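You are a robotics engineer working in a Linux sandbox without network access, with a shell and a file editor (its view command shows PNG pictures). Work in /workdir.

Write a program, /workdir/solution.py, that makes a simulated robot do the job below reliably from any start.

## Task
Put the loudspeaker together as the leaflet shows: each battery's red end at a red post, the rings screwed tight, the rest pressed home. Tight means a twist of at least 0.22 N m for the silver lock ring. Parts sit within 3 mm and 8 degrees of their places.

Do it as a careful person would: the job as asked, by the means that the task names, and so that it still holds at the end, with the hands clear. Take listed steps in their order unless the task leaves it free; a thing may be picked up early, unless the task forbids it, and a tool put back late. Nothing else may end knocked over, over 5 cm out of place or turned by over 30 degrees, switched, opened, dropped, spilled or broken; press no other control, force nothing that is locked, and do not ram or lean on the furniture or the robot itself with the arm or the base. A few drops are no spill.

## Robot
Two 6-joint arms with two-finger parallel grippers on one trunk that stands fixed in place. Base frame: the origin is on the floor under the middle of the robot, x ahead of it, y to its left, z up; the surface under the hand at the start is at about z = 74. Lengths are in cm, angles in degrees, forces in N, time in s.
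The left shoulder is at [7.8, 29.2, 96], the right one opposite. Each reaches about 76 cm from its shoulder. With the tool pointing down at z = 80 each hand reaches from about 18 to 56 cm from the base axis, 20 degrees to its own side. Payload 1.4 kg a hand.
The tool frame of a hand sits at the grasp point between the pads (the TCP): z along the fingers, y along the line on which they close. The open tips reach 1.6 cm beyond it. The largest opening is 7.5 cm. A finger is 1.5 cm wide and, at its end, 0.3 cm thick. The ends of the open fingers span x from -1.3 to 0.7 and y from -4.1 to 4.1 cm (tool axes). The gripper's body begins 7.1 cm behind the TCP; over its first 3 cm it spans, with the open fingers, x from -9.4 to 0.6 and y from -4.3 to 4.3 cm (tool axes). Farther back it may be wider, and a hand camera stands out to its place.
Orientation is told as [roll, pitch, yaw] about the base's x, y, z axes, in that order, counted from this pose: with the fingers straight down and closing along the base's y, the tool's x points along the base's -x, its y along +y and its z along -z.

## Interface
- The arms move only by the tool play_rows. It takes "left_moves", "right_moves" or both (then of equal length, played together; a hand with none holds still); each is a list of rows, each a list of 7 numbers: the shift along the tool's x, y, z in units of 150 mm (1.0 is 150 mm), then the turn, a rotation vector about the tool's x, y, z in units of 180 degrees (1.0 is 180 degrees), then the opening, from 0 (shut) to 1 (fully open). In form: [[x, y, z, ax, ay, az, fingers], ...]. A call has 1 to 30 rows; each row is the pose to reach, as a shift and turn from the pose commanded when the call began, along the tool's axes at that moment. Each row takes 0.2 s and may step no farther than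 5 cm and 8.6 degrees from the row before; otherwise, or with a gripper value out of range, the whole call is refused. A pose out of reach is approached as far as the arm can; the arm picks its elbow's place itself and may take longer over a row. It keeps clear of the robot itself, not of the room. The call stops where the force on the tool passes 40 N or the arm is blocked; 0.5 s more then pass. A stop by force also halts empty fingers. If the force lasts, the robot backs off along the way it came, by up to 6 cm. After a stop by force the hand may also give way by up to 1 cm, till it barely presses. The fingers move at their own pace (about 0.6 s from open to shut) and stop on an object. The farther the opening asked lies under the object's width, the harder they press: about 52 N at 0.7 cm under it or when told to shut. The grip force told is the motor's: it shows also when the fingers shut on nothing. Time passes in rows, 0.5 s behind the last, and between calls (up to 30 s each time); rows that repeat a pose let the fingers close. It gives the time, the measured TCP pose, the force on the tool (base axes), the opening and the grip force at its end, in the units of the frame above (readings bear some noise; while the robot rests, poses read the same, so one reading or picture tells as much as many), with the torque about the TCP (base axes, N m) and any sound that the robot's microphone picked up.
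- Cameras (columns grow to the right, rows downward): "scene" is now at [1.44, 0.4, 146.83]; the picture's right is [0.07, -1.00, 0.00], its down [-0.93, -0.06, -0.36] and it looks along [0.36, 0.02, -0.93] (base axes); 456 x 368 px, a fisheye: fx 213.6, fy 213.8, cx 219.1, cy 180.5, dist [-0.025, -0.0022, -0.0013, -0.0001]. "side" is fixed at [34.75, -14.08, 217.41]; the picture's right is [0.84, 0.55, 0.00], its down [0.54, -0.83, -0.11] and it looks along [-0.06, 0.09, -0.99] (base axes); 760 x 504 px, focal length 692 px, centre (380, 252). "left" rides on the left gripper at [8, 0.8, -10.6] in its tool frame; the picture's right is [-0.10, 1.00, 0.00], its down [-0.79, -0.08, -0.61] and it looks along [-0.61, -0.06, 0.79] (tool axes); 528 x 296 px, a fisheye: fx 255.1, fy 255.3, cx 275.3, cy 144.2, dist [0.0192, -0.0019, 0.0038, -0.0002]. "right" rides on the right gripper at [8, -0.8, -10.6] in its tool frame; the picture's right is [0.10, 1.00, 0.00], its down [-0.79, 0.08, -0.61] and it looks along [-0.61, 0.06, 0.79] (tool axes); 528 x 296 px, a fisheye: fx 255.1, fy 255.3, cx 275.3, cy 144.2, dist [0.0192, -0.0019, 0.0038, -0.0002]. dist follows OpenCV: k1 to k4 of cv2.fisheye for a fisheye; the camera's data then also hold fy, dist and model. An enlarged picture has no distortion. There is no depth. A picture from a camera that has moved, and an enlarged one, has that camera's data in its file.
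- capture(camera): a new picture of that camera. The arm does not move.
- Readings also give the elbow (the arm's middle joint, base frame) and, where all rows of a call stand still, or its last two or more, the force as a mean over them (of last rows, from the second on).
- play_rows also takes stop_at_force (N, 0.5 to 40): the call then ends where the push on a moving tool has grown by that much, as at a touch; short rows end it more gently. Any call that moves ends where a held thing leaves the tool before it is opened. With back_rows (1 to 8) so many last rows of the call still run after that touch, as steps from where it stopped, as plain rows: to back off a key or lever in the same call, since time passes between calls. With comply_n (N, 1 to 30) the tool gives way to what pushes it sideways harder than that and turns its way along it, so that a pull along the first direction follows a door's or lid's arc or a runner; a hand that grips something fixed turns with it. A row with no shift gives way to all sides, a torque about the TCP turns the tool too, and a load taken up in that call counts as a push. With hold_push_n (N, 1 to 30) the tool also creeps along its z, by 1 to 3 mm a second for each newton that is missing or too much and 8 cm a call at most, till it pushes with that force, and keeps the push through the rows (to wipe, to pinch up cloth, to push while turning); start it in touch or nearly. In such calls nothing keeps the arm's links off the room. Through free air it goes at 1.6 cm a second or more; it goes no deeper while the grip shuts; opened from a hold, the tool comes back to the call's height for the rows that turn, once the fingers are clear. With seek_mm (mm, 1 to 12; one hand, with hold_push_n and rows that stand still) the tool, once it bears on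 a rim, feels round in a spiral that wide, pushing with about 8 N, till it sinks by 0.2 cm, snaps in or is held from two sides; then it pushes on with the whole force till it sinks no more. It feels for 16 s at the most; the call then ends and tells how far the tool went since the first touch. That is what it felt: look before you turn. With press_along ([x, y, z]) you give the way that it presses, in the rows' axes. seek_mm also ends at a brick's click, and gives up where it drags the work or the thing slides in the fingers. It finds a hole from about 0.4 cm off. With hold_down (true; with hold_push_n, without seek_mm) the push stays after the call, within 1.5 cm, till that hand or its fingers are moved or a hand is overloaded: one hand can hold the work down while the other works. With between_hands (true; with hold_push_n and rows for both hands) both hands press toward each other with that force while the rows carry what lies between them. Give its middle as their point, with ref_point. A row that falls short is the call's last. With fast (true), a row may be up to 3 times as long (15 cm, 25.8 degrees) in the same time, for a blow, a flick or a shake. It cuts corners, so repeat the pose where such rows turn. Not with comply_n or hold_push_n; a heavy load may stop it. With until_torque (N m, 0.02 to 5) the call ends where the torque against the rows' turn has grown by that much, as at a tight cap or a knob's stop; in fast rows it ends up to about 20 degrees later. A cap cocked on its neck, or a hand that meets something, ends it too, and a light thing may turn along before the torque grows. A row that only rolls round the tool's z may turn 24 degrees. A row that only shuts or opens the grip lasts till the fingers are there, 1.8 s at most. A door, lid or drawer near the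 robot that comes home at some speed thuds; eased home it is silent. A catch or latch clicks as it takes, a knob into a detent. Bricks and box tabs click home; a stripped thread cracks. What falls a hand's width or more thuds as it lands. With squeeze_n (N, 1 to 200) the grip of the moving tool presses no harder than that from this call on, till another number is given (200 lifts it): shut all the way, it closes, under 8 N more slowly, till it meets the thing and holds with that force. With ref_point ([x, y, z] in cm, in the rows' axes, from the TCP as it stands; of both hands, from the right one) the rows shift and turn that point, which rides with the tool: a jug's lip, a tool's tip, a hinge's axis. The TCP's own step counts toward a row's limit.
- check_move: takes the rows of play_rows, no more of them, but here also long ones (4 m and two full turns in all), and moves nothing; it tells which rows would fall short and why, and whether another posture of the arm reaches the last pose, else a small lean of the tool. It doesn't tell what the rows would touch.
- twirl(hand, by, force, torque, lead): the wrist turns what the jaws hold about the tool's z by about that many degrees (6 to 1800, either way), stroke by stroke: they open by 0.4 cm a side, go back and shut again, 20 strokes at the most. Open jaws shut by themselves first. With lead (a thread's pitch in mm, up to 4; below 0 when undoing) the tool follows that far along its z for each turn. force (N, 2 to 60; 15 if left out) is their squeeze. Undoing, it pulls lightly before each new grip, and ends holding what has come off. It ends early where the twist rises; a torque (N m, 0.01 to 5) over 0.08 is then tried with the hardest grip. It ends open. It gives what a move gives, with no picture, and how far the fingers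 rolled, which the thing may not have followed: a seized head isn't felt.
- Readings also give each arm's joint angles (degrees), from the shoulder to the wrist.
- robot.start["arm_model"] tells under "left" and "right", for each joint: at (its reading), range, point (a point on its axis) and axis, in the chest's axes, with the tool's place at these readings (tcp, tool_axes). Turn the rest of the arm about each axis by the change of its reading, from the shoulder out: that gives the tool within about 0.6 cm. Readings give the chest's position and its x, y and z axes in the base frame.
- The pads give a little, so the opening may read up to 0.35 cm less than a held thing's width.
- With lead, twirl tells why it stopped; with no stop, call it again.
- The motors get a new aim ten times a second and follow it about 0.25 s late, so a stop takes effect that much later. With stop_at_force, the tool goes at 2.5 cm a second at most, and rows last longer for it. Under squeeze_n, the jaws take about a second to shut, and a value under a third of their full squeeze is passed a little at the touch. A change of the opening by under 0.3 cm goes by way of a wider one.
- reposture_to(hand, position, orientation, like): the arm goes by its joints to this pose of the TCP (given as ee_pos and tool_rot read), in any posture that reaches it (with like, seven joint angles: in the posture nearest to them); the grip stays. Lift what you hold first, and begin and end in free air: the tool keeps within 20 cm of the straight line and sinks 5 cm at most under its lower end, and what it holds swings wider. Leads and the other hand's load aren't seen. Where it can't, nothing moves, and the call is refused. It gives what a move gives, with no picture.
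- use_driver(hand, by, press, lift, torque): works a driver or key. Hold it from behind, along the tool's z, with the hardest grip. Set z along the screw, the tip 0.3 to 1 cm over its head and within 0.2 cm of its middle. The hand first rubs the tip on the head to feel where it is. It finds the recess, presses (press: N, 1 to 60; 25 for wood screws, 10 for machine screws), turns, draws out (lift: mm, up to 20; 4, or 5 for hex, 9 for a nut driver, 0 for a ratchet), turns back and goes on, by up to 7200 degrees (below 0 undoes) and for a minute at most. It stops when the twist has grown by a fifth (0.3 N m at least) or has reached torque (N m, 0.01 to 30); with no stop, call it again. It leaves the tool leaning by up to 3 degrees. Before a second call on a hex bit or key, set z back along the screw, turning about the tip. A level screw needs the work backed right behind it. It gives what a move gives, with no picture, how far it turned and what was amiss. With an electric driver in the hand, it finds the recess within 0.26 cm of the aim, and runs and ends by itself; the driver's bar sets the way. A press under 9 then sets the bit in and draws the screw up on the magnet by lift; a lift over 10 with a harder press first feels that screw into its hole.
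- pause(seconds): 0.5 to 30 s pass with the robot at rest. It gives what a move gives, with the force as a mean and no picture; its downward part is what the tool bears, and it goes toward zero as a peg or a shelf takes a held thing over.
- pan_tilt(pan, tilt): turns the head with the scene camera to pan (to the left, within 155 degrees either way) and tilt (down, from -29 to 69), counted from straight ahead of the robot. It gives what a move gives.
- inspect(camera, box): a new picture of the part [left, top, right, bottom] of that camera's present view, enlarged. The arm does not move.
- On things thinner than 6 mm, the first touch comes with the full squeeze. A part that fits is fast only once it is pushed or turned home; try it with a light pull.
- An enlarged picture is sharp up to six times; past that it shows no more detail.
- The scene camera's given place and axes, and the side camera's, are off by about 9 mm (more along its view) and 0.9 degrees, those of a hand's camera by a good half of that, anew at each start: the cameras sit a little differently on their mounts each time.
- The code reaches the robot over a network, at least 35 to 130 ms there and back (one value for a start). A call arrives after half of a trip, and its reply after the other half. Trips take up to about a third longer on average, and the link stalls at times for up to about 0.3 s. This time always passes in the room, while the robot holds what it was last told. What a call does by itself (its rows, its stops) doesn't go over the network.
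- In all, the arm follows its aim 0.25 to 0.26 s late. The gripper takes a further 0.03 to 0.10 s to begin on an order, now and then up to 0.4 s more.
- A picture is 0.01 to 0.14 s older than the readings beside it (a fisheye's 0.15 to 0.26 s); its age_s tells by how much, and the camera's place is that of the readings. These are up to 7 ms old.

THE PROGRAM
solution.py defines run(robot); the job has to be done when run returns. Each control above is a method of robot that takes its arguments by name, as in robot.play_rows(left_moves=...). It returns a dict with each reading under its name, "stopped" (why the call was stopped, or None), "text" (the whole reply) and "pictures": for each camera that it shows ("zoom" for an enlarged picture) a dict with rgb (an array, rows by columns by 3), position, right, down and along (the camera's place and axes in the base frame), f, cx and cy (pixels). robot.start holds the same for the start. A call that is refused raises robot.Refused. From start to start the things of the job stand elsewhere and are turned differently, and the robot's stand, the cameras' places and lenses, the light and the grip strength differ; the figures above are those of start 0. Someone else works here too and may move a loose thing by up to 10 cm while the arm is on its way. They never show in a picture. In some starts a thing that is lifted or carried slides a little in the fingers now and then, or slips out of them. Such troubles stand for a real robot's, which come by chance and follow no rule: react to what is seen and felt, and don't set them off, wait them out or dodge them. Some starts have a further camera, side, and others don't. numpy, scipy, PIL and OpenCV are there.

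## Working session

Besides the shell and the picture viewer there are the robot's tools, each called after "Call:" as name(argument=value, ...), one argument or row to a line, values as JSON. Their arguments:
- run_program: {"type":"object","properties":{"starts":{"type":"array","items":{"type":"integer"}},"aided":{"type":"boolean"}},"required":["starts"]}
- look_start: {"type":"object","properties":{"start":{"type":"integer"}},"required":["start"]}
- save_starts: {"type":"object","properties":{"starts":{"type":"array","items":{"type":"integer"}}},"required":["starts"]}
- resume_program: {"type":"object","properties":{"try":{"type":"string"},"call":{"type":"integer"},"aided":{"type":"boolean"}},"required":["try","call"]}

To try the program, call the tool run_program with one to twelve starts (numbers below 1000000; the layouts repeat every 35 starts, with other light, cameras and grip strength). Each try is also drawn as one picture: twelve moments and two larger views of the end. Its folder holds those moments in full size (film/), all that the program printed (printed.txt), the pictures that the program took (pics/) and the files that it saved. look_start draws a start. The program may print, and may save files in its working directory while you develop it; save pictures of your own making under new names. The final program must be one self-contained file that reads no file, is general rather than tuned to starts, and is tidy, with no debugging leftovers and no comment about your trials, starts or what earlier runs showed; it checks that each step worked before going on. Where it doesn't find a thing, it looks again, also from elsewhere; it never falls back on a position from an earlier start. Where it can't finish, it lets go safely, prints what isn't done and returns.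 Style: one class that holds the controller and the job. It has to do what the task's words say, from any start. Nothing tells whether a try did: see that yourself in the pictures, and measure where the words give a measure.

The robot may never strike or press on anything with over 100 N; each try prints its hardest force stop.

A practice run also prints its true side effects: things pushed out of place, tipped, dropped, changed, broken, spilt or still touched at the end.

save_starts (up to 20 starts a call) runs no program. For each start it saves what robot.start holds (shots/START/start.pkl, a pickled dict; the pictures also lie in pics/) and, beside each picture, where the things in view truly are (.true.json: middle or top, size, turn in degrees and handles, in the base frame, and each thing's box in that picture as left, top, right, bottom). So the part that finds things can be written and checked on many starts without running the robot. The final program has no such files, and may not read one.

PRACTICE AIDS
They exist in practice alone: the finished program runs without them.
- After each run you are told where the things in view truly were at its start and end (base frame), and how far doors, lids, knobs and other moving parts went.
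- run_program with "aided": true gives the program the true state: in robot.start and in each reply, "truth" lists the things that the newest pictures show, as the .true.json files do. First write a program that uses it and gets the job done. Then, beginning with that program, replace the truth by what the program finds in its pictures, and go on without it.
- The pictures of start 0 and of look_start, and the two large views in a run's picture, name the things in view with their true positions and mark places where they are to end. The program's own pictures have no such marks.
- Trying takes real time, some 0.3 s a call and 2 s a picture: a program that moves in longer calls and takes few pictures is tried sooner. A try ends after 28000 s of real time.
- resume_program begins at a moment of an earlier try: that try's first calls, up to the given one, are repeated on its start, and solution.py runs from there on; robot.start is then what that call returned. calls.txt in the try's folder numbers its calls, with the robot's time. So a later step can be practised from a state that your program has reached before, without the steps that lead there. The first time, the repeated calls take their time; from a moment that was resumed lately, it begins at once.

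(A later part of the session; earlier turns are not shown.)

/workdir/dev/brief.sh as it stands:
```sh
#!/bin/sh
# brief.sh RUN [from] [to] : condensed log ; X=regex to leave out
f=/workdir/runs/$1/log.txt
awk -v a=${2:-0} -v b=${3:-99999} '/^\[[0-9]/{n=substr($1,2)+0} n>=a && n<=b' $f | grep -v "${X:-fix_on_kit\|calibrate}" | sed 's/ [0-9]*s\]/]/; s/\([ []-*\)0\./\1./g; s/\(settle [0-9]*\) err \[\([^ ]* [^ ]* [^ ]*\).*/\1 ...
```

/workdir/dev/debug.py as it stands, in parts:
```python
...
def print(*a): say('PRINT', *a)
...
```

```bash
cd /workdir; cat src/40_survey.py; sed -n 1,210p src/20_vision.py
```

```text
# ---------------------------------------------------------------- recognising parts

HUES = {TEAL: (185, 22, 0.22), BLUE: (227, 16, 0.1), PURPLE: (265, 18, 0.22), RED: (2, 12, 0.38),
        ORANGE: (25, 11, 0.3), YELLOW: (48, 11, 0.42)}
CLEAREST_FIRST = 'baffle', 'battery', 'bumper', 'board', 'grille', 'woofer', 'ring', 'knob', 'tweeter', 'tube'
PLATFORM = box_corners((5, 16.9), (-44, 44), (80, 85.4))
STEP = 0.25
PLAN_GRID = np.stack(np.meshgrid(np.arange(12, 88, STEP), np.arange(-62, 62, STEP), [MAT + 0.4], indexing='ij'), -1)[:, :, 0]


def balance(view, case):
    """The gains that give the mat round the case its usual colour in a view."""
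    spots = [(x, y, 0) for x in range(-14, 7) for y in range(-20, 21) if abs(x) > 4 or abs(y) > 13]
    pixels = project(view, apply(case, spots))[None]
    colours = sample(view.image, pixels)[sample(view.usable, pixels, 0) > 0.99]
    level = np.median(colours / colours.sum(1, keepdims=True), 0) * np.percentile(colours.sum(1), 70)
    return (PALETTE[GROUND] / level).astype(np.float32)


def colour_maps(image, with_glare=True):
    """For each colour of the palette, where a balanced picture shows it."""
    hue, saturation, value = cv2.split(cv2.cvtColor(image, cv2.COLOR_RGB2HSV))
    maps = np.zeros((len(PALETTE),) + hue.shape, np.float32)
    for colour, (middle, half, least) in HUES.items():
        maps[colour] = (np.abs(wrap(hue - middle)) < half) & (saturation > least)
    glare = ((value - 225) / 25).clip(0, 0.7) * (saturation < 0.3)
    plain = 1 - maps.max(0) * (value > 50) * (saturation > 0.33)
    maps = np.maximum(maps, glare * with_glare)
    maps[DARK] = ((140 - value) / 40).clip(0, 1) * plain - (1 - plain) * (value > 110)
    maps[LIGHT], maps[METAL] = plain * (value / 80).clip(0, 1), plain
    return maps


def slide_colours(patch, maps, shape, pose, margin):
    """The share of a model's picture that has the right colour, for every shift of it."""
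    half = shape.radius * patch.f / length(apply(pose, shape.middle) - patch.pose[:3, 3])
    steps = np.linspace(-half, half, 26)
    pixels = np.stack(np.meshgrid(steps, steps), -1).reshape(-1, 2) + project(patch, apply(pose, shape.middle))
    into = inverse(pose)
    colours = cast(shape, apply(into, patch.pose[:3, 3]), sight_lines(patch, pixels) @ into[:3, :3].T)
    pixels, colours = pixels[colours != AIR], colours[colours != AIR]
    weights = np.where(colours == METAL, 0.3, 1) / np.sqrt(np.bincount(colours)[colours])
    return slide(maps, colours, pixels, weights / weights.sum(), margin)


def resting_poses(kind, step=None):
    """The ways in which a part can lie on a flat top, with its middle at the origin."""
    spec, shape = PARTS[kind], shape_of(kind)
    return [turn(Z, bearing) @ turn(X, tilt) @ shift(-shape.middle) for tilt in spec.rests
            for bearing in range(0, 360 if tilt % 180 else 360 // len(spec.spins), step or min(15, int(45 / shape.radius)))]


def tilted(kind, pose, axis, degrees):
    return motion_about(apply(pose, shape_of(kind).middle), np.r_[0, 0, 0, unit(axis) * np.radians(degrees)]) @ pose


def leanings(kind, pose, degrees):
    return [tilted(kind, pose, turn(Z, bearing)[:3, 0], degrees) for bearing in range(0, 360, 90)]


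def grounded(kind, pose, heights, direction=-Z):
    """The pose moved along a direction as far as the part can go without sinking into a height map."""
    poses = np.array([shift(direction * distance) @ pose for distance in np.arange(7, -9, -0.04)])
    points = shape_of(kind).points
    return poses[(gaps(heights, poses, points[::len(points) // 600 + 1]) > -0.02).argmax()]


def unevenness(kind, pose, heights):
    return np.ptp(heights[cells_of(apply(pose, shape_of(kind).specks))])


def part_edges(kind, pose, others, backdrop=GROUND):
    """The edge source of a part at about this pose among other things."""
    shape, middle = shape_of(kind), apply(pose, shape_of(kind).middle)
    screens = [(shape_of(t.kind), inverse(pose) @ t.pose) for t in others
               if length(middle_of(t) - middle) < shape_of(t.kind).radius + shape.radius + 1]
    return edge_source([(shape, np.eye(4))], screens, backdrop)


def judged(view, kind, fit):
    """A fit with the share of the right colours added to its merit."""
    shape = shape_of(kind)
    patch = look_at(view, apply(fit.pose, shape.middle), shape.radius + 0.3, shape.radius / 30)
    maps = np.where(patch.usable > 0.99, colour_maps(patch.image), 0.5)
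    fit.colour = float(slide_colours(patch, maps, shape, fit.pose, 0)[0, 0])
    fit.merit += 0.5 * (fit.colour - 1) - 0.3 * max(0.0, 0.6 - fit.share)
    return fit


def likely_poses(view, kind, poses, doubt, others, count):
    """The few unlike poses that match a picture best, each swung about the camera by up to `doubt` cm."""
    shape, eye = shape_of(kind), view.pose[:3, 3]
    step = 0.06 + shape.radius / 80
    patch = look_at(view, apply(poses[0], shape.middle), shape.radius + doubt + 1, step)
    edges, margin = edge_maps(patch), int(doubt / step)
    colours = np.where(patch.usable > 0.99, colour_maps(patch.image), np.float32(0.3))
    found = []
    for pose in poses:
        scores = slide_edges(patch, edges, moved_edges(part_edges(kind, pose, others), pose, eye), margin)
        scores += 0.3 * slide_colours(patch, colours, shape, pose, margin)
        row, column = np.unravel_index(scores.argmax(), scores.shape)
        line = sight_lines(patch, patch.centre + [column - margin, row - margin])
        found.append((scores.max(), shift(eye) @ swing(patch.pose[:3, 2], line) @ shift(-eye) @ pose))
    kept = []
    for _, pose in sorted(found, key=lambda item: -item[0]):
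        new_rest = all(abs(pose[2, 2] - other[2, 2]) > 0.2 for other in kept)
        if new_rest or (len(kept) < count and all(apart(pose, other)[1] > 25 for other in kept)):
            kept.append(pose)
    return kept


def oddness(kind, pose):
    """What it counts against a pose that the part is not in its usual attitude."""
    return 0.05 * round(abs(angle(pose[:3, 2], Z) - PARTS[kind].rests[0]) / 100 + 0.1)


def recognise(view, kind, point, doubt, heights, others):
    """The best fit of a part that rests somewhere near a point."""
    shape, sight = shape_of(kind), unit(point - view.pose[:3, 3])

    def refined(pose, tilt, enough=0.0):
        pose, spread = grounded(kind, pose, heights, sight), covariance(0.4, (tilt, tilt, 8))
        fit = best_fit(view, part_edges(kind, pose, others), [pose], spread, 0.25, shape.middle, pose, enough)
        fit.pose, fit.tilt = grounded(kind, fit.pose, heights, sight), tilt
        fit.merit -= oddness(kind, fit.pose)
        return judged(view, kind, fit)

    poses = [shift(point) @ pose for pose in resting_poses(kind)]
    fits = [refined(pose, 1.5) for pose in likely_poses(view, kind, poses, doubt, others, 3)]
    for fit in sorted(fits, key=lambda fit: -fit.merit)[:2]:
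        if fit.merit > 0.25 and unevenness(kind, fit.pose, widened(heights, 0.4)) > 0.3:
            leaning = likely_poses(view, kind, leanings(kind, fit.pose, min(20, 70 / shape.radius)), 0.6, others, 2)
            fits += [refined(pose, 10) for pose in [fit.pose, *leaning]]
    fits += [refined(fit.pose, fit.tilt, 0.85) for fit in sorted(fits, key=lambda fit: -fit.merit)[:2] if fit.merit > 0.45]
    return max(fits, key=lambda fit: fit.merit)


def inset(view, point):
    """How far a point lies inside a picture, in pixels."""
    pixel = project(view, point)
    return np.minimum(pixel, np.array(view.usable.shape[::-1]) - pixel).min(-1)


def plan_view(views):
    """The bench as seen from straight above, and where it is in view."""
    image, best = np.zeros(PLAN_GRID.shape, np.float32), np.zeros(PLAN_GRID.shape[:2])
    for view in views:
        pixels = project(view, PLAN_GRID)
        merit = inset(view, PLAN_GRID) * (sample(view.usable, pixels, 0) > 0.99)
        image[merit > best] = sample(cv2.GaussianBlur(view.image, (0, 0), 0.8), pixels)[merit > best]
        best = np.maximum(best, merit)
    return image, best > 0


def peaks(values, radius, count):
    """The points of the plan view at which values form the clearest spots of about this radius."""
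    sigma = 0.6 * radius / STEP
    xx, yy, xy = (ndimage.gaussian_filter(values.astype(np.float32), sigma, order) for order in ((2, 0), (0, 2), (1, 1)))
    spots = -(xx + yy) / 2 - 0.9 * np.hypot((xx - yy) / 2, xy)
    tops = np.argwhere((spots == ndimage.maximum_filter(spots, int(3 * sigma))) & (spots > 0.03 * spots.max()))
    return [PLAN_GRID[tuple(top)] for top in tops[np.argsort(-spots[tuple(tops.T)])][:count]]


def likely_places(views, kind, allowed):
    """Where the part's colours show, or for a colourless part, where there are curved edges."""
    image, seen = plan_view(views)
    marks = PARTS[kind].marks
    if marks:
        values = sum(colour_maps(image, False)[mark].clip(0) * (0.3 if mark == DARK else 1) for mark in marks)
        values = ndimage.median_filter(values, min(9, int(0.55 * shape_of(kind).radius / STEP)))
    else:
        values = np.sqrt(cv2.cornerMinEigenVal(contrast_scale(image).mean(2), 5).clip(0))
        seen = ndimage.binary_erosion(seen, iterations=4)
    return peaks(values * seen * allowed, 0.7 * shape_of(kind).radius, 10)


def leaflet_foot(views, case):
    """The frame, x pointing away, of the dark line on which the leaflet leans behind the case."""
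    grey = contrast_scale(plan_view(views)[0]).mean(2)
    ridge = np.minimum(np.roll(grey, 3, 0), np.roll(grey, -3, 0)) - grey
    yaws = np.arange(-15, 15.1, 0.5)
    lines = [case @ shift(x, 0, 0) @ turn(Z, yaw) for x in np.arange(10, 26, STEP) for yaw in yaws]

    def darkness(lines, spots):
        points = np.array([apply(line, np.outer(spots, Y)) for line in lines])
        return sample(ridge, ((points - PLAN_GRID[0, 0]) / STEP)[..., 1::-1])

    strength = np.percentile(darkness(lines, np.arange(-12, 12.1)), 35, axis=1)
    near = (strength >= 0.6 * strength.max()).argmax()
    line = lines[near + strength[near:near + 3 * len(yaws)].argmax()]
    lines = [line @ shift(0, y, 0) for y in range(-14, 15)]
    return lines[darkness(lines, np.arange(-LEAFLET, LEAFLET)).clip(0, strength.max()).mean(1).argmax()]


def ground_map(case, leaflet):
    """Heights of the table and of what is fixed round the jig: mat, part stands, trays and leaflet."""
    cells = np.stack(np.meshgrid(*map(np.arange, MAP_SIZE), indexing='ij'), -1)
    points = np.dstack([(cells + 0.5) * CELL + MAP_CORNER, np.zeros(MAP_SIZE)])
    x, y, _ = np.moveaxis(apply(inverse(case), points), -1, 0)
    ground = np.full(MAP_SIZE, TABLE, np.float32)
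    for (near, far), (inner, outer), top in FIXTURES:
        ground[(x > near) & (x < far) & (np.abs(y) >= inner) & (np.abs(y) < outer)] = MAT + top
    behind, aside, _ = np.moveaxis(apply(inverse(leaflet), points), -1, 0)
    return np.maximum(ground, (TABLE + (3 * behind + 1).clip(0, 30)) * (np.abs(aside) < LEAFLET + 1.5)).astype(np.float32)


# ---------------------------------------------------------------- fitting models to pictures

JOG = np.array([0.25, 0.25, 0.25, 0.03, 0.03, 0.03])


def edge_source(bodies, screens=(), backdrop=GROUND):
    """A function that gives the visible edges for an eye, worked out anew only when the eye has moved."""
    known = []

    def edges_at(eye):
        if not known or length(eye - known[0]) > 0.02 * length(eye - apply(bodies[0][1], bodies[0][0].middle)):
            known[:] = eye, visible_edges(bodies, eye, screens, backdrop)
        return known[1]
    return edges_at


def make_view(rgb, f, centre, pose):
    """A pinhole picture; `pose` has the picture's right, down and along as its axes."""
    return Record(image=rgb.astype(np.float32), f=f, centre=np.array(centre, float), pose=pose,
                  usable=np.ones(rgb.shape[:2], np.float32), blurred={})


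def view_of(picture):
    pose = shift(picture['position'])
    pose[:3, :3] = Rotation.from_matrix(np.c_[picture['right'], picture['down'], picture['along']]).as_matrix()
    return make_view(picture['rgb'], picture['f'], (picture['cx'] - 0.5, picture['cy'] - 0.5), pose)


def seen_from(view, pose):
    """The same picture with another camera pose and a mask of its own."""
    return Record(**{**vars(view), 'pose': pose, 'usable': view.usable.copy()})


def zoom_box(lens, direction, half_angle, least):
    """The part of a fisheye's picture that lies round a direction given in the camera's axes."""
    size = np.array(lens['rgb'].shape[1::-1])
    middle = [lens['cx'], lens['cy']] + lens['f'] * np.radians(angle(direction, Z)) * unit(direction[:2])
    half = np.minimum(max(lens['f'] * half_angle, least / 2), size / 2)
    middle = middle.clip(half, size - half)
    return [int(edge) for edge in (*(middle - half), *(middle + half))]


def project(view, points):
    local = apply(inverse(view.pose), points)
    return view.f * local[..., :2] / local[..., 2:].clip(0.5) + view.centre


def sight_lines(view, pixels):
    flat = (np.asarray(pixels, float) - view.centre) / view.f
    return unit(np.concatenate([flat, np.ones_like(flat[..., :1])], -1) @ view.pose[:3, :3].T)


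def sample(image, pixels, outside=None):
    """Bilinear samples at a 2-d array of pixels."""
    border = cv2.BORDER_REPLICATE if outside is None else cv2.BORDER_CONSTANT
    return cv2.remap(image, pixels.astype(np.float32), None, cv2.INTER_LINEAR, borderMode=border,
                     borderValue=outside or 0)


def contrast_image(view, blur):
    """The picture blurred and on the contrast scale, worked out once for each blur."""
    blur = round(blur * 4) / 4
    if blur not in view.blurred:
        view.blurred[blur] = contrast_scale(cv2.GaussianBlur(view.image, (0, 0), blur))
    return view.blurred[blur]


def project_edges(view, edges):
    """The usable edge samples with their pixels and normals in the picture."""
    points, tangents, weights, _ = edges
    pixels = project(view, points)
    along = project(view, points + 0.01 * tangents) - pixels
    keep = sample(view.usable, pixels[None], 0)[0] > 0.99 if len(points) else np.zeros(0, bool)
    return keep, pixels[keep], unit(along[keep])[:, ::-1] * [1, -1], weights[keep]


def nearest_edges(image, pixels, normals, changes, reach):
    """Offset (px) and contrast of the likeliest picture edge along each normal."""
    steps = np.arange(-np.ceil(2 * reach) - 2, np.ceil(2 * reach) + 2.1, 0.5)
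    lines = pixels[:, None] + steps[:, None] * normals[:, None]
    aside = normals[:, None, ::-1] * [1.5, -1.5]
    colours = sum(sample(image, lines + k * aside) for k in (-1, 0, 1)) / 3
    change = colours[:, 2:] - colours[:, :-2]
    slope = np.sqrt(np.einsum('nkc,nkc->nk', change, change)) + 1e-6
    likeness = np.einsum('nkc,nc->nk', change, changes) / slope + ~changes.any(1, keepdims=True)
    slope *= (0.5 + 2.5 * likeness).clip(0.01, 1)
    before, here, after, steps = slope[:, :-2], slope[:, 1:-1], slope[:, 2:], steps[2:-2]
    merit = ((here >= before) & (here > after)) * here / (here + 0.08) * np.exp(-0.5 * (steps / reach) ** 2)
    best = np.arange(len(pixels)), merit.argmax(1)
    before, here, after = before[best], here[best], after[best]
    offset = steps[best[1]] + 0.25 * ((after - before) / (2 * here - before - after + 1e-6)).clip(-1, 1)
    return offset, here * (merit[best] > 0)


def fit_pose(view, edges_at, pose, spread, reach=0.15, pivot=(0, 0, 0), prior=None):
    """Moves a model till its edges lie on the picture's.

    `edges_at(eye)` gives the edge samples in the model's frame, `spread` the covariance of `prior`
    (shifts and turns about `pivot`, in the view's outer axes) and `reach` how far `pose` may be off.
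    The result tells the pose, the share of the edges that were found and the information matrix.
    """
    prior = pose if prior is None else prior
    stiffness = np.linalg.inv(spread)
    scale = view.f / length(apply(pose, pivot) - view.pose[:3, 3])
    result = Record(pose=pose, support=0.0, merit=0.0, share=0.0, information=0 * stiffness)
    reaches = np.geomspace(max(reach * scale, 2.0), 1.0, 4)
    for reach in np.r_[reaches, 1.0]:
        image = contrast_image(view, max(0.7, reach / 4))
        points, tangents, weights, changes = edges_at(apply(inverse(pose), view.pose[:3, 3]))
        for _ in range(3):
            edges = apply(pose, points), tangents @ pose[:3, :3].T, weights, changes
            keep, pixels, normals, lengths = project_edges(view, edges)
            if keep.sum() < 12:
                return result
            offset, contrast = nearest_edges(image, pixels, normals, changes[keep], reach)
            spots, centre = edges[0][keep], apply(pose, pivot)
            local = apply(inverse(view.pose), spots)
            pull = np.c_[normals, -np.sum(normals * local[:, :2], 1) / local[:, 2]] * view.f / local[:, 2:]
            pull = pull @ view.pose[:3, :3].T
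            jacobian = np.c_[pull, np.cross(spots - centre, pull)]
            strength = contrast ** 2 / (contrast ** 2 + 0.04 ** 2)
            drift = motion_between(pivot, prior, pose)
            step = np.zeros(6)
            for _ in range(4):
                agree = 1 / (1 + ((offset - jacobian @ step) / (0.7 * reach)) ** 2)
                weighted = jacobian.T * (lengths * strength * agree ** 2 * 3 / reach ** 2)
                step = np.linalg.solve(weighted @ jacobian + stiffness, weighted @ offset - stiffness @ drift)
            pose = motion_about(centre, step) @ pose
    support = float(strength / (1 + (offset / 1.5) ** 4) @ lengths / lengths.sum())
    return Record(pose=pose, support=support, merit=support - 0.05 * np.log(1 + drift @ stiffness @ drift / 6),
                  share=float(lengths.sum() / weights.sum()), information=weighted @ jacobian)


def best_fit(view, edges_at, starts, spread, reach, pivot, prior, enough=0.8):
    """The best fit from several starts; while it is not good enough, it is jogged and tried again."""
    fit = max((fit_pose(view, edges_at, start, spread, reach, pivot, prior) for start in starts), key=lambda fit: fit.merit)
    for jog in np.random.default_rng(0).normal(size=(6, 6)):
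        if 0.35 < fit.support < enough:
            start = motion_about(apply(fit.pose, pivot), jog * np.minimum(np.sqrt(np.diag(spread)), JOG)) @ fit.pose
            fit = max(fit, fit_pose(view, edges_at, start, spread, reach, pivot, prior), key=lambda fit: fit.merit)
    return fit


def look_at(view, point, radius, step):
    """The view turned to face `point` and resampled to `step` cm a pixel there."""
    line = point - view.pose[:3, 3]
    pose = placed(swing(view.pose[:3, 2], line) @ view.pose, view.pose[:3, 3])
    half = int(radius / step)
    patch = make_view(np.zeros((2 * half + 1,) * 2 + (3,)), length(line) / step, (half, half), pose)
    grid = np.stack(np.meshgrid(*[np.arange(2 * half + 1)] * 2), -1)
    pixels = project(view, pose[:3, 3] + 10 * sight_lines(patch, grid))
    patch.image = sample(cv2.GaussianBlur(view.image, (0, 0), max(0.3, 0.4 * view.f / patch.f)), pixels)
    patch.usable = sample(view.usable, pixels, 0)
    return patch


def edge_maps(patch):
    """How strongly each pixel looks like an edge: for eight lines of the normal, then for 16 ways to the light."""
    image = contrast_image(patch, 0.7)
    dx, dy = (cv2.Sobel(image, cv2.CV_32F, k, 1 - k) / 8 for k in (1, 0))
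    maps = np.empty((3, 8) + image.shape[:2], np.float32)
    for k, bearing in enumerate(np.arange(8, dtype=np.float32) * np.pi / 8):
        across = dx * np.cos(bearing) + dy * np.sin(bearing)
        along = np.linalg.norm(dy * np.cos(bearing) - dx * np.sin(bearing), axis=2)
        rise = across.sum(2) / np.sqrt(np.float32(3))
        for kind, (slope, half) in enumerate([(np.linalg.norm(across, axis=2), 0.05), (rise, 0.12), (-rise, 0.12)]):
            slope = (slope - 0.7 * along).clip(0)
            slope = cv2.GaussianBlur(slope / (slope + half), (0, 0), 0.6)
            maps[kind, k] = np.where(patch.usable > 0.99, slope - 0.6 * cv2.blur(slope, (9, 9)), 0.05) * (1 + (kind > 0))
    return maps.reshape(24, *image.shape[:2])


def slide(maps, layers, pixels, weights, margin):
    """The weighted sum of maps[layer] under a set of pixels, for every shift up to `margin`."""
    size = 2 * margin + 1
    x, y = (np.rint(pixels).astype(int) - margin).clip(0, maps.shape[1] - size).T
    windows = np.lib.stride_tricks.sliding_window_view(maps, (size, size), (1, 2))
    return np.tensordot(weights.astype(np.float32), windows[layers, y, x], 1)


def slide_edges(patch, maps, edges, margin):
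    """Mean edge response of a model for every shift of its picture."""
    points, tangents, weights, changes = edges
    skip = len(points) // 500 + 1
    pixels = project(patch, points[::skip])
    along = project(patch, points[::skip] + 0.01 * tangents[::skip]) - pixels
    bearing, rise = np.rint(np.arctan2(-along[:, 0], along[:, 1]) * 8 / np.pi).astype(int), changes[::skip].sum(1)
    layers = np.where(np.abs(rise) > 1.2, 8 + (bearing + 8 * (rise < 0)) % 16, bearing % 8)
    return slide(maps, layers, pixels, weights[::skip] / weights[::skip].sum(), margin)


def moved_edges(edges_at, pose, eye):
    points, tangents, weights, changes = edges_at(apply(inverse(pose), eye))
    return apply(pose, points), tangents @ pose[:3, :3].T, weights, changes


def search_pose(view, edges_at, poses, pivot, radius, doubt, step):
    """The best of some poses, each also swung about the camera by up to `doubt` cm at the pivot."""
    eye = view.pose[:3, 3]
    patch = look_at(view, apply(poses[0], pivot), radius + doubt, step)
    maps, margin = edge_maps(patch), int(doubt / step)
    found = []
    for pose in poses:
        scores = slide_edges(patch, maps, moved_edges(edges_at, pose, eye), margin)
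        row, column = np.unravel_index(scores.argmax(), scores.shape)
        line = sight_lines(patch, patch.centre + [column - margin, row - margin])
        found.append((scores.max(), shift(eye) @ swing(patch.pose[:3, 2], line) @ shift(-eye) @ pose))
    return [pose for _, pose in sorted(found, key=lambda item: -item[0])]
```

```bash
cd /workdir; grep "STEP\|END" runs/016_start15/log.txt | cut -c1-70; cut -d' ' -f2- runs/016_start15/calls.txt | head -5; awk '{print $2}' runs/016_start15/calls.txt | sort | uniq -c | sort -rn | head; ls runs/016_start15 | grep -v "^f[0-9]" | tr '\n' ' '
```

```text
[31 89s] ===== STEP 0 battery real 186 cpu 59
[109 198s] ===== STEP 1 battery real 450 cpu 72
[171 278s] ===== STEP 2 board real 649 cpu 81
[203 325s] ===== STEP 3 baffle real 748 cpu 88
[253 398s] ===== STEP 4 woofer real 947 cpu 107
[279 440s] ===== STEP 5 woofer real 1029 cpu 116
[309 487s] ===== STEP 6 ring real 1137 cpu 128
[463 854s] ===== STEP 7 ring real 2024 cpu 197
[585 1119s] ===== STEP 8 grille real 2785 cpu 214
[648 1220s] ===== STEP 9 grille real 3053 cpu 223
[690 1293s] ===== STEP 10 tweeter real 3200 cpu 243
[746 1379s] ===== STEP 11 tweeter real 3418 cpu 259
[782 1438s] ===== STEP 12 tube real 3535 cpu 264
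[821 1502s] ===== STEP 13 knob real 3641 cpu 272
[848 1548s] ===== STEP 14 bumper real 3746 cpu 279
[893 1613s] ===== STEP 15 bumper real 3911 cpu 287
[980 1730s] END real 4203 cpu 298
5.0 s play_rows
5.7 s reposture_to
10.7 s play_rows
11.4 s reposture_to
12.8 s pan_tilt
      2 913.9
      2 905.9
      2 896.9
      2 868.5
      2 854.3
      2 83.8
      2 79.8
      2 74.0
      2 605.5
      2 578.2
calls.txt film film.png joints.txt log.txt pics printed.txt solution.py state0.pkl state1.pkl state10.pkl state11.pkl state12.pkl state13.pkl state14.pkl state15.pkl state2.pkl state3.pkl state4.pkl state5.pkl state6.pkl state7.pkl state8.pkl state9.pkl 
```

```bash
cd /workdir; cat dev/jl.py dev/bias.py dev/tol.py; cat dev/t5.py dev/t6.py dev/t7.py dev/off.py
```

```text
import re,sys,numpy as np
np.set_printoptions(precision=2,suppress=True,linewidth=200)
def load(run):
    R=[]
    for l in open(f'/workdir/runs/{run}/joints.txt'):
        p=l.split(); a=[np.array(x.split(),float) for x in re.findall(r'\[(.*?)\]',l)]
        R.append(dict(c=int(p[0]),arm=p[1],kind=p[2],n=int(p[3]),q=a[0],first=a[1],aim=a[2],got=a[3],F=a[4]))
    return R
import re,sys,glob,numpy as np
np.set_printoptions(precision=2,suppress=True)
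rows={}
for d in sorted(sum([glob.glob(f'runs/{p}_*') for p in sys.argv[1:]],[])):
    cur=None
    for l in open(d+'/log.txt'):
        if ' STEP ' in l: kind=l.split()[5]
        m=re.search(r'\] pick (\w+) cost \S+ w (\S+) final.*place (.*)',l)
        if m: cur=dict(run=d.split('start')[-1],c=l.split()[0][1:],arm=m[1][0],w=m[2],att=m[3],e=[],n=0,settle=0,res=''); rows.setdefault(kind,[]).append(cur)
        if not cur: continue
        m=re.search(r'observe.*OFF \[(.*?)\] T \[(.*?)\]',l)
        if m: cur['e'].append(np.array(m[1].split()[:3],float)-np.array(m[2].split(),float))
        m=re.search(r'\] settle (\d)',l)
        if m: cur['settle']+=int(m[1])
        if 'measure_seated' in l or 'PRINT' in l or ' STEP ' in l: cur['res']='ok' if 'measure' in l else 'FAIL'; cur['n']=int(l.split()[0][1:])-int(cur['c']); cur=None
for k,R in rows.items():
    print(k)
    for r in R:
        if r['e']: print('  ',r['run'],r['c'],r['arm'],r['w'],r['att'].replace('lean ','').replace(' roll','').replace(' yaw',''),'| est-true',np.median(r['e'],0),'obs',len(r['e']),'strokes',r['settle'],'calls',r['n'],r['res'])
import re,sys,glob,numpy as np
np.set_printoptions(precision=2,suppress=True)
rows={}
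for d in sorted(sum([glob.glob(f'runs/{p}_*') for p in sys.argv[1:]],[])):
    bias=None; bears=[]; ins=False
    for l in open(d+'/log.txt'):
        if ' STEP ' in l: kind=l.split()[5]
        if '] pick ' in l: ins='final' in l
        m=re.search(r'\] bear (\d+)N (SWAY )?h (\S+) off \[(.*?)\]',l)
        if m and ins: bears.append((int(m[1]),float(m[3]),np.array(m[4].split(),float),bool(m[2]))); continue
        if 'snap' in l and '!!' in l and ins: bears.append('snap'); continue
        if bears and ('observe' in l or 'measure' in l or 'PRINT' in l):
            B=[b for b in bears if b!='snap']
            if B and bias is not None:
                o=(B[0][2]-bias[:2])*100; rows.setdefault(kind,[]).append(f"{o[0]:.0f},{o[1]:.0f}>{B[-1][1]:.1f}"+'s'*('snap' in bears)+'w'*any(b[3] for b in B))
            bears=[]
        if 'measure' in l or 'PRINT' in l: ins=False
        m=re.search(r'observe.*OFF \[(.*?)\] T \[(.*?)\] tilt (\d+)',l)
        if m: bias=np.array(m[1].split()[:3],float)-np.array(m[2].split(),float) if kind=='battery' or int(m[3])<90 else None
for k,R in rows.items(): print(k,' '.join(R))
# plans (with detours) for every step of some starts, from true poses
exec(open('dev/off.py').read())
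for s in map(int,sys.argv[1:]):
    job=offline(s); out=[]
    for kind,seat in job.steps:
        t0=time.time(); txt=kind[:4]
        try:
            for k in range(5):
                p=job.choose(kind,seat,0); t=p.thing; txt+=f' {p.arm.name[0]}{p.cost:.0f}'
                if p.final: break
                txt+=f'>({angle(p.place[:3,2],Z):.0f})'
                rest=min(resting_poses(kind,5),key=lambda r:angle(r[:3,2],p.place[:3,2])+(angle(r[:3,0],p.place[:3,0]) if len(PARTS[kind].spins)<3 else 0))
                t.pose=grounded(kind,shift(apply(p.place,shape_of(kind).middle))@rest,job.ground)
        except Setback as e: txt+=' FAIL'; t=job.loose(kind)[0]
        t.seated=True; t.pose=seat; out.append(txt+(f' [{time.time()-t0:.0f}s]' if time.time()-t0>6 else ''))
    print(s,round(job.case.pose[0,3]),' | '.join(out),flush=True)
exec(open('dev/off.py').read())
s=int(sys.argv[1]); job=offline(s)
print('case',job.case.pose[:3,3])
for kind,seat in job.steps:
    if kind in sys.argv[2:]:
        grasps=grasps_of(kind)
        for t in job.loose(kind):
            job.remap(without=t)
            print(kind,'at',middle_of(t),'tilt',round(angle(t.pose[:3,2],Z)), 'grasps',len(grasps.tools))
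            for arm in job.arms:
                way=job.seat_ways(arm,kind,seat,grasps)
                pk,ps=job.stances(arm,kind,t.pose,grasps,1.2)
                i=way.costs.argmin(); j=pk.argmin()
                print('  ',arm.name,'seat n',np.isfinite(way.costs).sum(),f'{way.costs.min():.1f}',attitude(way.poses[i]@grasps.tools[i]),'lift',(way.poses[i]-seat)[2,3].round(2),'| pick n',np.isfinite(pk).sum(),f'{pk.min():.1f}',attitude(ps[j]@grasps.tools[j]),'| both',np.isfinite(pk+way.costs).sum())
    t=job.loose(kind)[0]; t.seated=True; t.pose=seat
exec(open('dev/off.py').read())
for s in map(int,sys.argv[1:]):
  job=offline(s); K=job.case.pose[:3,3]; out=[]
  def best(t):
    job.remap(without=t); g=grasps_of(t.kind)
    return min(job.stances(arm,t.kind,t.pose,g,1.2)[0].min() for arm in job.arms)
  early={id(t):best(t) for t in job.things if not t.seated}
  for kind,seat in job.steps:
    L=job.loose(kind); c=[best(t) for t in L]; t=L[int(np.argmin(c))]
    m=middle_of(t); r=min(np.hypot(m[0]-6,m[1]-30*k) for k in (1,-1))
    if min(c)>8 or r>62: out.append(f'{kind} {m-K} r{r:.0f} tilt {angle(t.pose[:3,2],Z):.0f} early {early[id(t)]:.0f} late {min(c):.0f}')
    t.seated=True; t.pose=seat
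  print(s,K[:2],'\n     '.join(out),flush=True)
import pickle,json,time,sys,glob
for f in sorted(glob.glob('/workdir/src/[1-8]*.py')):
    pass
exec(compile(''.join(open(f).read() for f in sorted(glob.glob('/workdir/src/*.py'))),'solution.py','exec'))
np.set_printoptions(precision=2,suppress=True,linewidth=170)
sys.path.insert(0,'/workdir')
from tile import tile
def from_truth(t,K):
    kind=t['name'].split()[-1]; s=shape_of(kind); c=np.array(t['centre'])
    if kind=='battery': R=turn(Z,t['yaw'])@turn(Y,90)
    elif kind in('board','baffle'): R=turn(Z,t['yaw']+90)
    else:
        R=turn(Z,t['yaw']+90*(kind=='bumper')); d=c-K; out=np.array([np.sign(d[0]+7),0,0]) if abs(d[0]+7)-14.5>abs(d[1])-30 else np.array([0,np.sign(d[1]),0])
        R=R@turn(X,t['tilt']) if kind=='bumper' and t['tilt']>60 else turn(np.cross(Z,out),t['tilt'])@R
    return new_thing(kind,shift(c)@R@shift(-s.middle),covariance(.3,3))
def attitude(T): return f'lean {np.degrees(np.arcsin(-T[2, 0])):.0f} roll {np.degrees(np.arcsin(T[2, 1])):.0f} yaw {wrap(heading(T[:3, 1]) - 90):.0f}'
def truths(s):
    th={}
    for f in glob.glob(f'/workdir/shots/{s}/pics/*.true.json'):
        for t in json.load(open(f))['things']: th[(t['name'],tuple(t['centre']))]=t
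    return list(th.values())
def offline(s):
    job=Assembler(Record(start=pickle.load(open(f'/workdir/shots/{s}/start.pkl','rb')))); T=truths(s)
    b=[t['centre'] for t in T if 'board' in t['name']][0]; K=np.array((b[0]+17.8,b[1],MAT)); job.things=[from_truth(t,K) for t in T]
    job.case=new_thing('case',shift(K)); job.things.append(job.case); job.ground=ground_map(shift(K),shift(K+[15,0,0]))
    job.steps=[(kind,shift(K)@seat) for kind,spec in PARTS.items() for seat in spec.seats]
    for t in job.things[:-1]: t.pose=grounded(t.kind,t.pose,job.resting_heights())
    return job
def draw(view,items,s=1.5,gamma=.7,text=''):
    im=cv2.resize((255*(view.image[...,::-1].clip(0,255)/255)**gamma).astype(np.uint8),None,fx=s,fy=s,interpolation=cv2.INTER_CUBIC)
    for k,(edges_at,pose) in enumerate(items):
        e=moved_edges(edges_at,pose,view.pose[:3,3]); keep,px,n,w=project_edges(view,e)
        for u in (px+.5)*s-.5: cv2.circle(im,(int(u[0]*16),int(u[1]*16)),8,[(0,0,255),(0,255,0),(255,0,255),(0,255,255)][k%4],-1,cv2.LINE_AA,4)
    cv2.putText(im,text,(3,14),0,.5,(0,255,255))
    return im
```

```bash
cd /workdir; head -60 runs/016_start15/calls.txt | tail -30; python3 - <<'E'
import re,collections
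rows=[l.split() for l in open('/workdir/runs/016_start15/calls.txt')]
print(rows[:3])
c=collections.Counter(r[3] for r in rows); print(c)
E
grep -c . runs/016_start15/joints.txt; awk '{n[$3]++; r[$3]+=$4} END {for (k in n) print k, n[k], r[k]}' runs/016_start15/joints.txt; X=calibrate W=130 dev/brief.sh 016_start15 746 782
```

```text
31 89.3 s play_rows
32 97.0 s play_rows
33 97.1 s inspect
34 100.2 s play_rows
35 100.3 s inspect
36 102.3 s play_rows
37 103.8 s play_rows
38 106.2 s play_rows
39 107.9 s play_rows
40 107.9 s inspect
41 113.7 s play_rows
42 113.8 s inspect
43 116.9 s play_rows
44 118.0 s play_rows
45 119.4 s play_rows
46 120.6 s play_rows
47 122.1 s play_rows
48 123.5 s play_rows
49 125.1 s play_rows
50 125.1 s inspect
51 126.8 s play_rows
52 128.1 s play_rows
53 129.2 s play_rows
54 130.6 s play_rows
55 130.7 s inspect
56 132.5 s play_rows
57 133.8 s play_rows
58 135.2 s play_rows
59 136.8 s play_rows
60 138.1 s play_rows
[['1', '5.0', 's', 'play_rows'], ['2', '5.7', 's', 'reposture_to'], ['3', '10.7', 's', 'play_rows']]
Counter({'play_rows': 785, 'inspect': 191, 'reposture_to': 2, 'pan_tilt': 1, 'capture': 1})
559
drive 242 3154
bear 104 372
stroke 213 639
[746] measure_seated #188 sup .86 m .86/4 tweeter [.06 .03 .34] snapped True T [-. .05 .05] tilt 0 yaw 160.0
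[746] ===== STEP 11 tweeter real 3418 cpu 259
[746] choose left cost 11.7 w 2.3 final from [10.3 28.9 -.2] tilt 0 pick lean 36 roll 0 yaw 70 place lean 36 roll 0 yaw -80 cpu 1
[750] fix_on_thing #189 sup .85 m .83/11 tweeter change [-.12 .1 .33 -.51 -.84 -.09] tilt 1 T [-.09 -.17 .07] tilt 0 yaw -11.0
[752] fix_on_thing #190 sup .78 m .67/1 tweeter change [.07 -.04 .01 .17 . .15] tilt 1 T [-.09 -.16 .08] tilt 0 yaw -11.0
[755] settle 1 .07 .08 .02
[758] fix_in_hand #191 sup .89 m .88/1 tweeter w 2.16 change [.14 . -.09 -. -.07 -.12]
[758] pick left cost 12.3 w 2.3 final from [10.3 29.1 -.3] tilt 1 pick lean 37 roll 1 yaw 70 place lean 36 roll 0 yaw -80
[761] fix_on_kit #192 sup .88 m .86/1 left jump [.12 .28 .04 .14 . .3]
[761] observe #193 sup .95 m .95/1 OFF [-.02 .42 1.98 .74 .79 .61] T [-. .45 2.05] tilt 1 yaw -162.0
[766] settle 5 .01 -.05 .16
[767] fix_on_kit #194 sup .90 m .85/1 left jump [-.19 -.15 -.02 -.01 .1 -.3]
[767] observe #195 sup .92 m .92/1 OFF [.04 -.33 1.94 -1.18 .62 -1.04] T [-. -.35 1.95] tilt 1 yaw -164.0
[769] settle 2 .02 -.03 .09
[770] fix_on_kit #196 sup .89 m .89/1 left jump [-.01 -.01 -.01 -.05 -.02 -.13]
[770] observe #197 sup .95 m .94/1 OFF [.22 -.19 1.89 -.71 .14 -.8] T [.2 -.15 1.85] tilt 0 yaw -164.0
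[772] bear 0N h .61 off [-.14 -.18] F [8. -5. 1.]
[773] bear 0N h .55 off [-.1 -.16] F [6. -4. 3.]
[774] bear 2N h .48 off [-.15 -.09] F [-. -. 5.]
[775] bear 4N h .46 off [-.12 -.01] F [-4. 2. 6.]
[776] bear 7N h .39 off [-.22 -.03] F [-3. 2. 9.]
[777]  !! heard: snap
[777] bear 10N h .00 off [-.19 .12] F [-. 1. 14.]
[781] fix_on_kit #198 sup .89 m .87/1 left jump [.11 .1 -.05 -.03 -.05 .2]
[782] measure_seated #199 sup .94 m .93/4 tweeter [.08 .06 .44] snapped True T [-. -.05 .05] tilt 0 yaw -163.0
[782] ===== STEP 12 tube real 3535 cpu 264
[782] choose left cost 6.4 w 2.0 final from [-15.1 34.9 .] tilt 1 pick lean 24 roll 1 yaw 80 place lean 24 roll 0 yaw -30 cpu 1
```

```bash
cd /workdir; cat dev/ba3.py; python3 dev/bias.py 016 | head -24
```

```text
exec(open('dev/off.py').read())
import re
from scipy.spatial import cKDTree
def views(kind,runs,limit=14):
    out=[]
    for run in runs:
        calls=[int(l.split()[0]) for l in open(f'runs/{run}/calls.txt') if 'inspect' in l]; files=sorted(glob.glob(f'runs/{run}/pics/*_zoom.json'),key=lambda f:int(f.split('/')[-1].split('_')[0]))
        F=dict(zip(calls,files)); n=0
        for l in open(f'runs/{run}/log.txt'):
            if 'fix_on_thing' in l and f' {kind} ' in l and int(l.split()[0][1:]) in F and n<limit:
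                f=F[int(l.split()[0][1:])]; p=json.load(open(f)); p['rgb']=cv2.imread(f[:-4]+'png')[...,::-1]; out.append(view_of(p)); n+=1
    return out
def init(kind,v):
    s=shape_of(kind); ray=sight_lines(v,np.array(v.image.shape[1::-1])/2); eye=v.pose[:3,3]; c=eye+ray*(76-eye[2])/ray[2]
    poses=[shift(c+ray*d)@p for p in resting_poses(kind,8) for d in (-2,0,2) if kind!='bumper' or p[2,2]>.5]
    st=likely_poses(v,kind,poses,2.5,[],3)
    return max((best_fit(v,part_edges(kind,p,[]),[p],covariance(2,8),.3,s.middle,p) for p in st),key=lambda f:f.support)
MODELS={
 'battery':(dict(r=.9,r2=.901,z0=.1,zb=4.85,z1=6.3,rc=.767,zc=6.33,rn=.34,zn=6.5,zl=.03,rl=.767),['zl','zn'],
   lambda d:[rod(METAL,d['rl'],d['zl'],.15),rod(PURPLE,d['r'],d['z0'],d['zb']),rod(RED,d['r2'],d['zb'],d['z1']),rod(METAL,d['rc'],6.2,d['zc']),rod(METAL,d['rn'],6.3,d['zn'])]),
 'woofer':(dict(R=2.35,H=2.6,b=.07,z2=1.97,r2=2.1,z1=1.65,r1=1.33,z0=.8,r0=1.25,ri=1.97,zi=2.41,ry=1.59,rd=.5,zd=2.45),['R','H'],
   lambda d:[lathe(METAL,[(d['r0']-.08,0),(d['r0'],.08),(d['r0'],d['z0'])]),lathe(DARK,[(d['r1'],d['z0']),(d['r2'],d['z1']),(d['r2'],d['z2']),(d['R'],d['z2']+.001),(d['R'],d['H']-d['b']),(d['R']-d['b'],d['H'])]),rod(AIR,d['ri'],d['zi'],d['H']),rod(YELLOW,d['ry'],2.3,d['zi']),rod(DARK,d['rd'],2.3,d['zd'])]),
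 'bumper':(dict(L=5.8,W=1.6,H=3.2,c=.42,sl=3.8,sw=.56),['L'],lambda d:[block(ORANGE,(d['L'],d['W']),0,d['H'],corner=d['c']),block(AIR,(d['sl'],d['sw']),0,2.6)]),
}
def ba(k,items,reaches=(.08,.05,.03,.03,.02,.02)):
    D,fixed,solids=MODELS[k]; names=[n for n in D if n not in fixed]
    def pts(d,S):
        a,b=[np.concatenate(x) for x in list(zip(*map(outline,solids(d))))[:2]]
        return a[S.edge]*(1-S.share)+b[S.edge]*S.share
    for reach in reaches:
        S=build_shape(solids(D),.08); p0=pts(D,S); tree=cKDTree(S.points)
        dP=np.stack([(pts({**D,n:D[n]+1e-5},S)-p0)/1e-5 for n in names],-1)
        H=np.eye(len(names))*200; g=np.zeros(len(names)); sup=[]; dist=[]
        for it in items:
            v,pose=it; E=edge_source([(S,np.eye(4))]); r=fit_pose(v,E,pose,covariance(3,10),max(reach,.04),S.middle); it[1]=r.pose; sup.append(r.support)
            v=seen_from(v,inverse(r.pose)@v.pose); eye=v.pose[:3,3]; dist.append(length(eye-S.middle))
            e=E(eye); keep,px,n,ln=project_edges(v,e); rc=max(1,reach*v.f/length(eye))
            o,c=nearest_edges(contrast_image(v,.8),px,n,e[3][keep],rc)
            loc=apply(inverse(v.pose),e[0][keep]); pull=(np.c_[n,-np.sum(n*loc[:,:2],1)/loc[:,2]]*v.f/loc[:,2:])@v.pose[:3,:3].T
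            Jp=np.c_[pull,np.cross(e[0][keep],pull)]; J=np.einsum('nk,nkd->nd',pull,dP[tree.query(e[0][keep])[1]])
            W=np.sqrt(ln*c**2/(c**2+.04**2)/(1+(o/rc)**2))[:,None]
            U,s,_=np.linalg.svd(Jp*W,full_matrices=False); Q=U[:,s>s[0]*1e-3]; J=J*W; J-=Q@(Q.T@J); H+=J.T@J; g+=J.T@(o*W[:,0])
        if reach==reaches[0]: d0=np.array(dist); print(np.array(sup))
        for n,x in zip(names,np.linalg.solve(H,g)): D[n]=round(max(.01,D[n]+float(np.clip(x,-.1,.1))),3)
    print(k,np.array(sup),D,'\n dist change',np.array(dist)-d0); S=build_shape(solids(D),.08)
    return [draw(look_at(v,apply(p,S.middle),S.radius,S.radius/200),[(edge_source([(S,np.eye(4))]),p)],1.0) for v,p in items]
k=sys.argv[1]; V=views(k,['016_start7','016_start10','016_start15'],6); fits=[init(k,v) for v in V]
ims=ba(k,[[v,f.pose] for v,f in zip(V,fits) if f.support>.6]); tile(ims[::2][:8],f'/tmp/ba_{k}.png',4,400)
battery
   10 41 l 1.8 0 10 -90 | est-true [-0.02  0.14  0.18] obs 6 strokes 12 calls 35 ok
   10 101 r 1.8 -6 -0 -90 | est-true [-0.02  0.14  0.27] obs 3 strokes 4 calls 20 ok
   15 40 l 1.8 -11 20 -90 | est-true [-0.03  0.07  0.16] obs 7 strokes 24 calls 52 ok
   15 121 r 1.8 12 0 90 | est-true [ 0.08 -0.18  0.11] obs 7 strokes 12 calls 36 ok
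   7 41 r 1.8 18 0 90 | est-true [ 0.01 -0.23  0.14] obs 20 strokes 59 calls 115 ok
   7 180 r 1.8 -0 0 90 | est-true [-0.03 -0.21  0.11] obs 20 strokes 49 calls 101 FAIL
   7 311 r 1.8 6 0 90 | est-true [-0.04 -0.22  0.06] obs 17 strokes 43 calls 91 FAIL
   7 433 r 1.8 12 0 90 | est-true [-0.05 -0.2   0.09] obs 20 strokes 45 calls 98 ok
board
   10 149 l 0.59 18 0 -45 | est-true [-0.02 -0.03  0.05] obs 4 strokes 12 calls 29 ok
   15 183 r 0.59 -0 0 -15 | est-true [ 0.04 -0.01 -0.02] obs 3 strokes 6 calls 20 ok
   7 556 r 0.59 -0 0 -15 | est-true [-0.07  0.    0.  ] obs 7 strokes 24 calls 47 ok
baffle
   10 193 l 4.73 27 0 0 | est-true [ 0.15  0.08 -0.09] obs 3 strokes 4 calls 21 ok
   15 212 r 4.73 9 0 -0 | est-true [0.03 0.07 0.08] obs 5 strokes 14 calls 32 ok
   7 613 r 4.73 9 0 0 | est-true [-0.13 -0.01  0.01] obs 3 strokes 12 calls 26 ok
woofer
   10 224 l 4.7 18 0 0 | est-true [-0.14  0.01  0.13] obs 5 strokes 11 calls 25 ok
   10 278 r 4.7 18 0 10 | est-true [-0.21  0.01  0.18] obs 3 strokes 5 calls 17 ok
   15 263 r 4.7 18 0 20 | est-true [-0.08 -0.07  0.05] obs 3 strokes 5 calls 16 ok
   15 288 r 4.7 -0 0 -0 | est-true [-0.06 -0.07  0.17] obs 3 strokes 6 calls 21 ok
   7 649 l 4.7 -0 0 0 | est-true [-0.12  0.    0.11] obs 3 strokes 5 calls 20 ok
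   7 706 l 4.7 -12 0 -150 | est-true [0.01 0.01 0.11] obs 5 strokes 18 calls 32 ok
```

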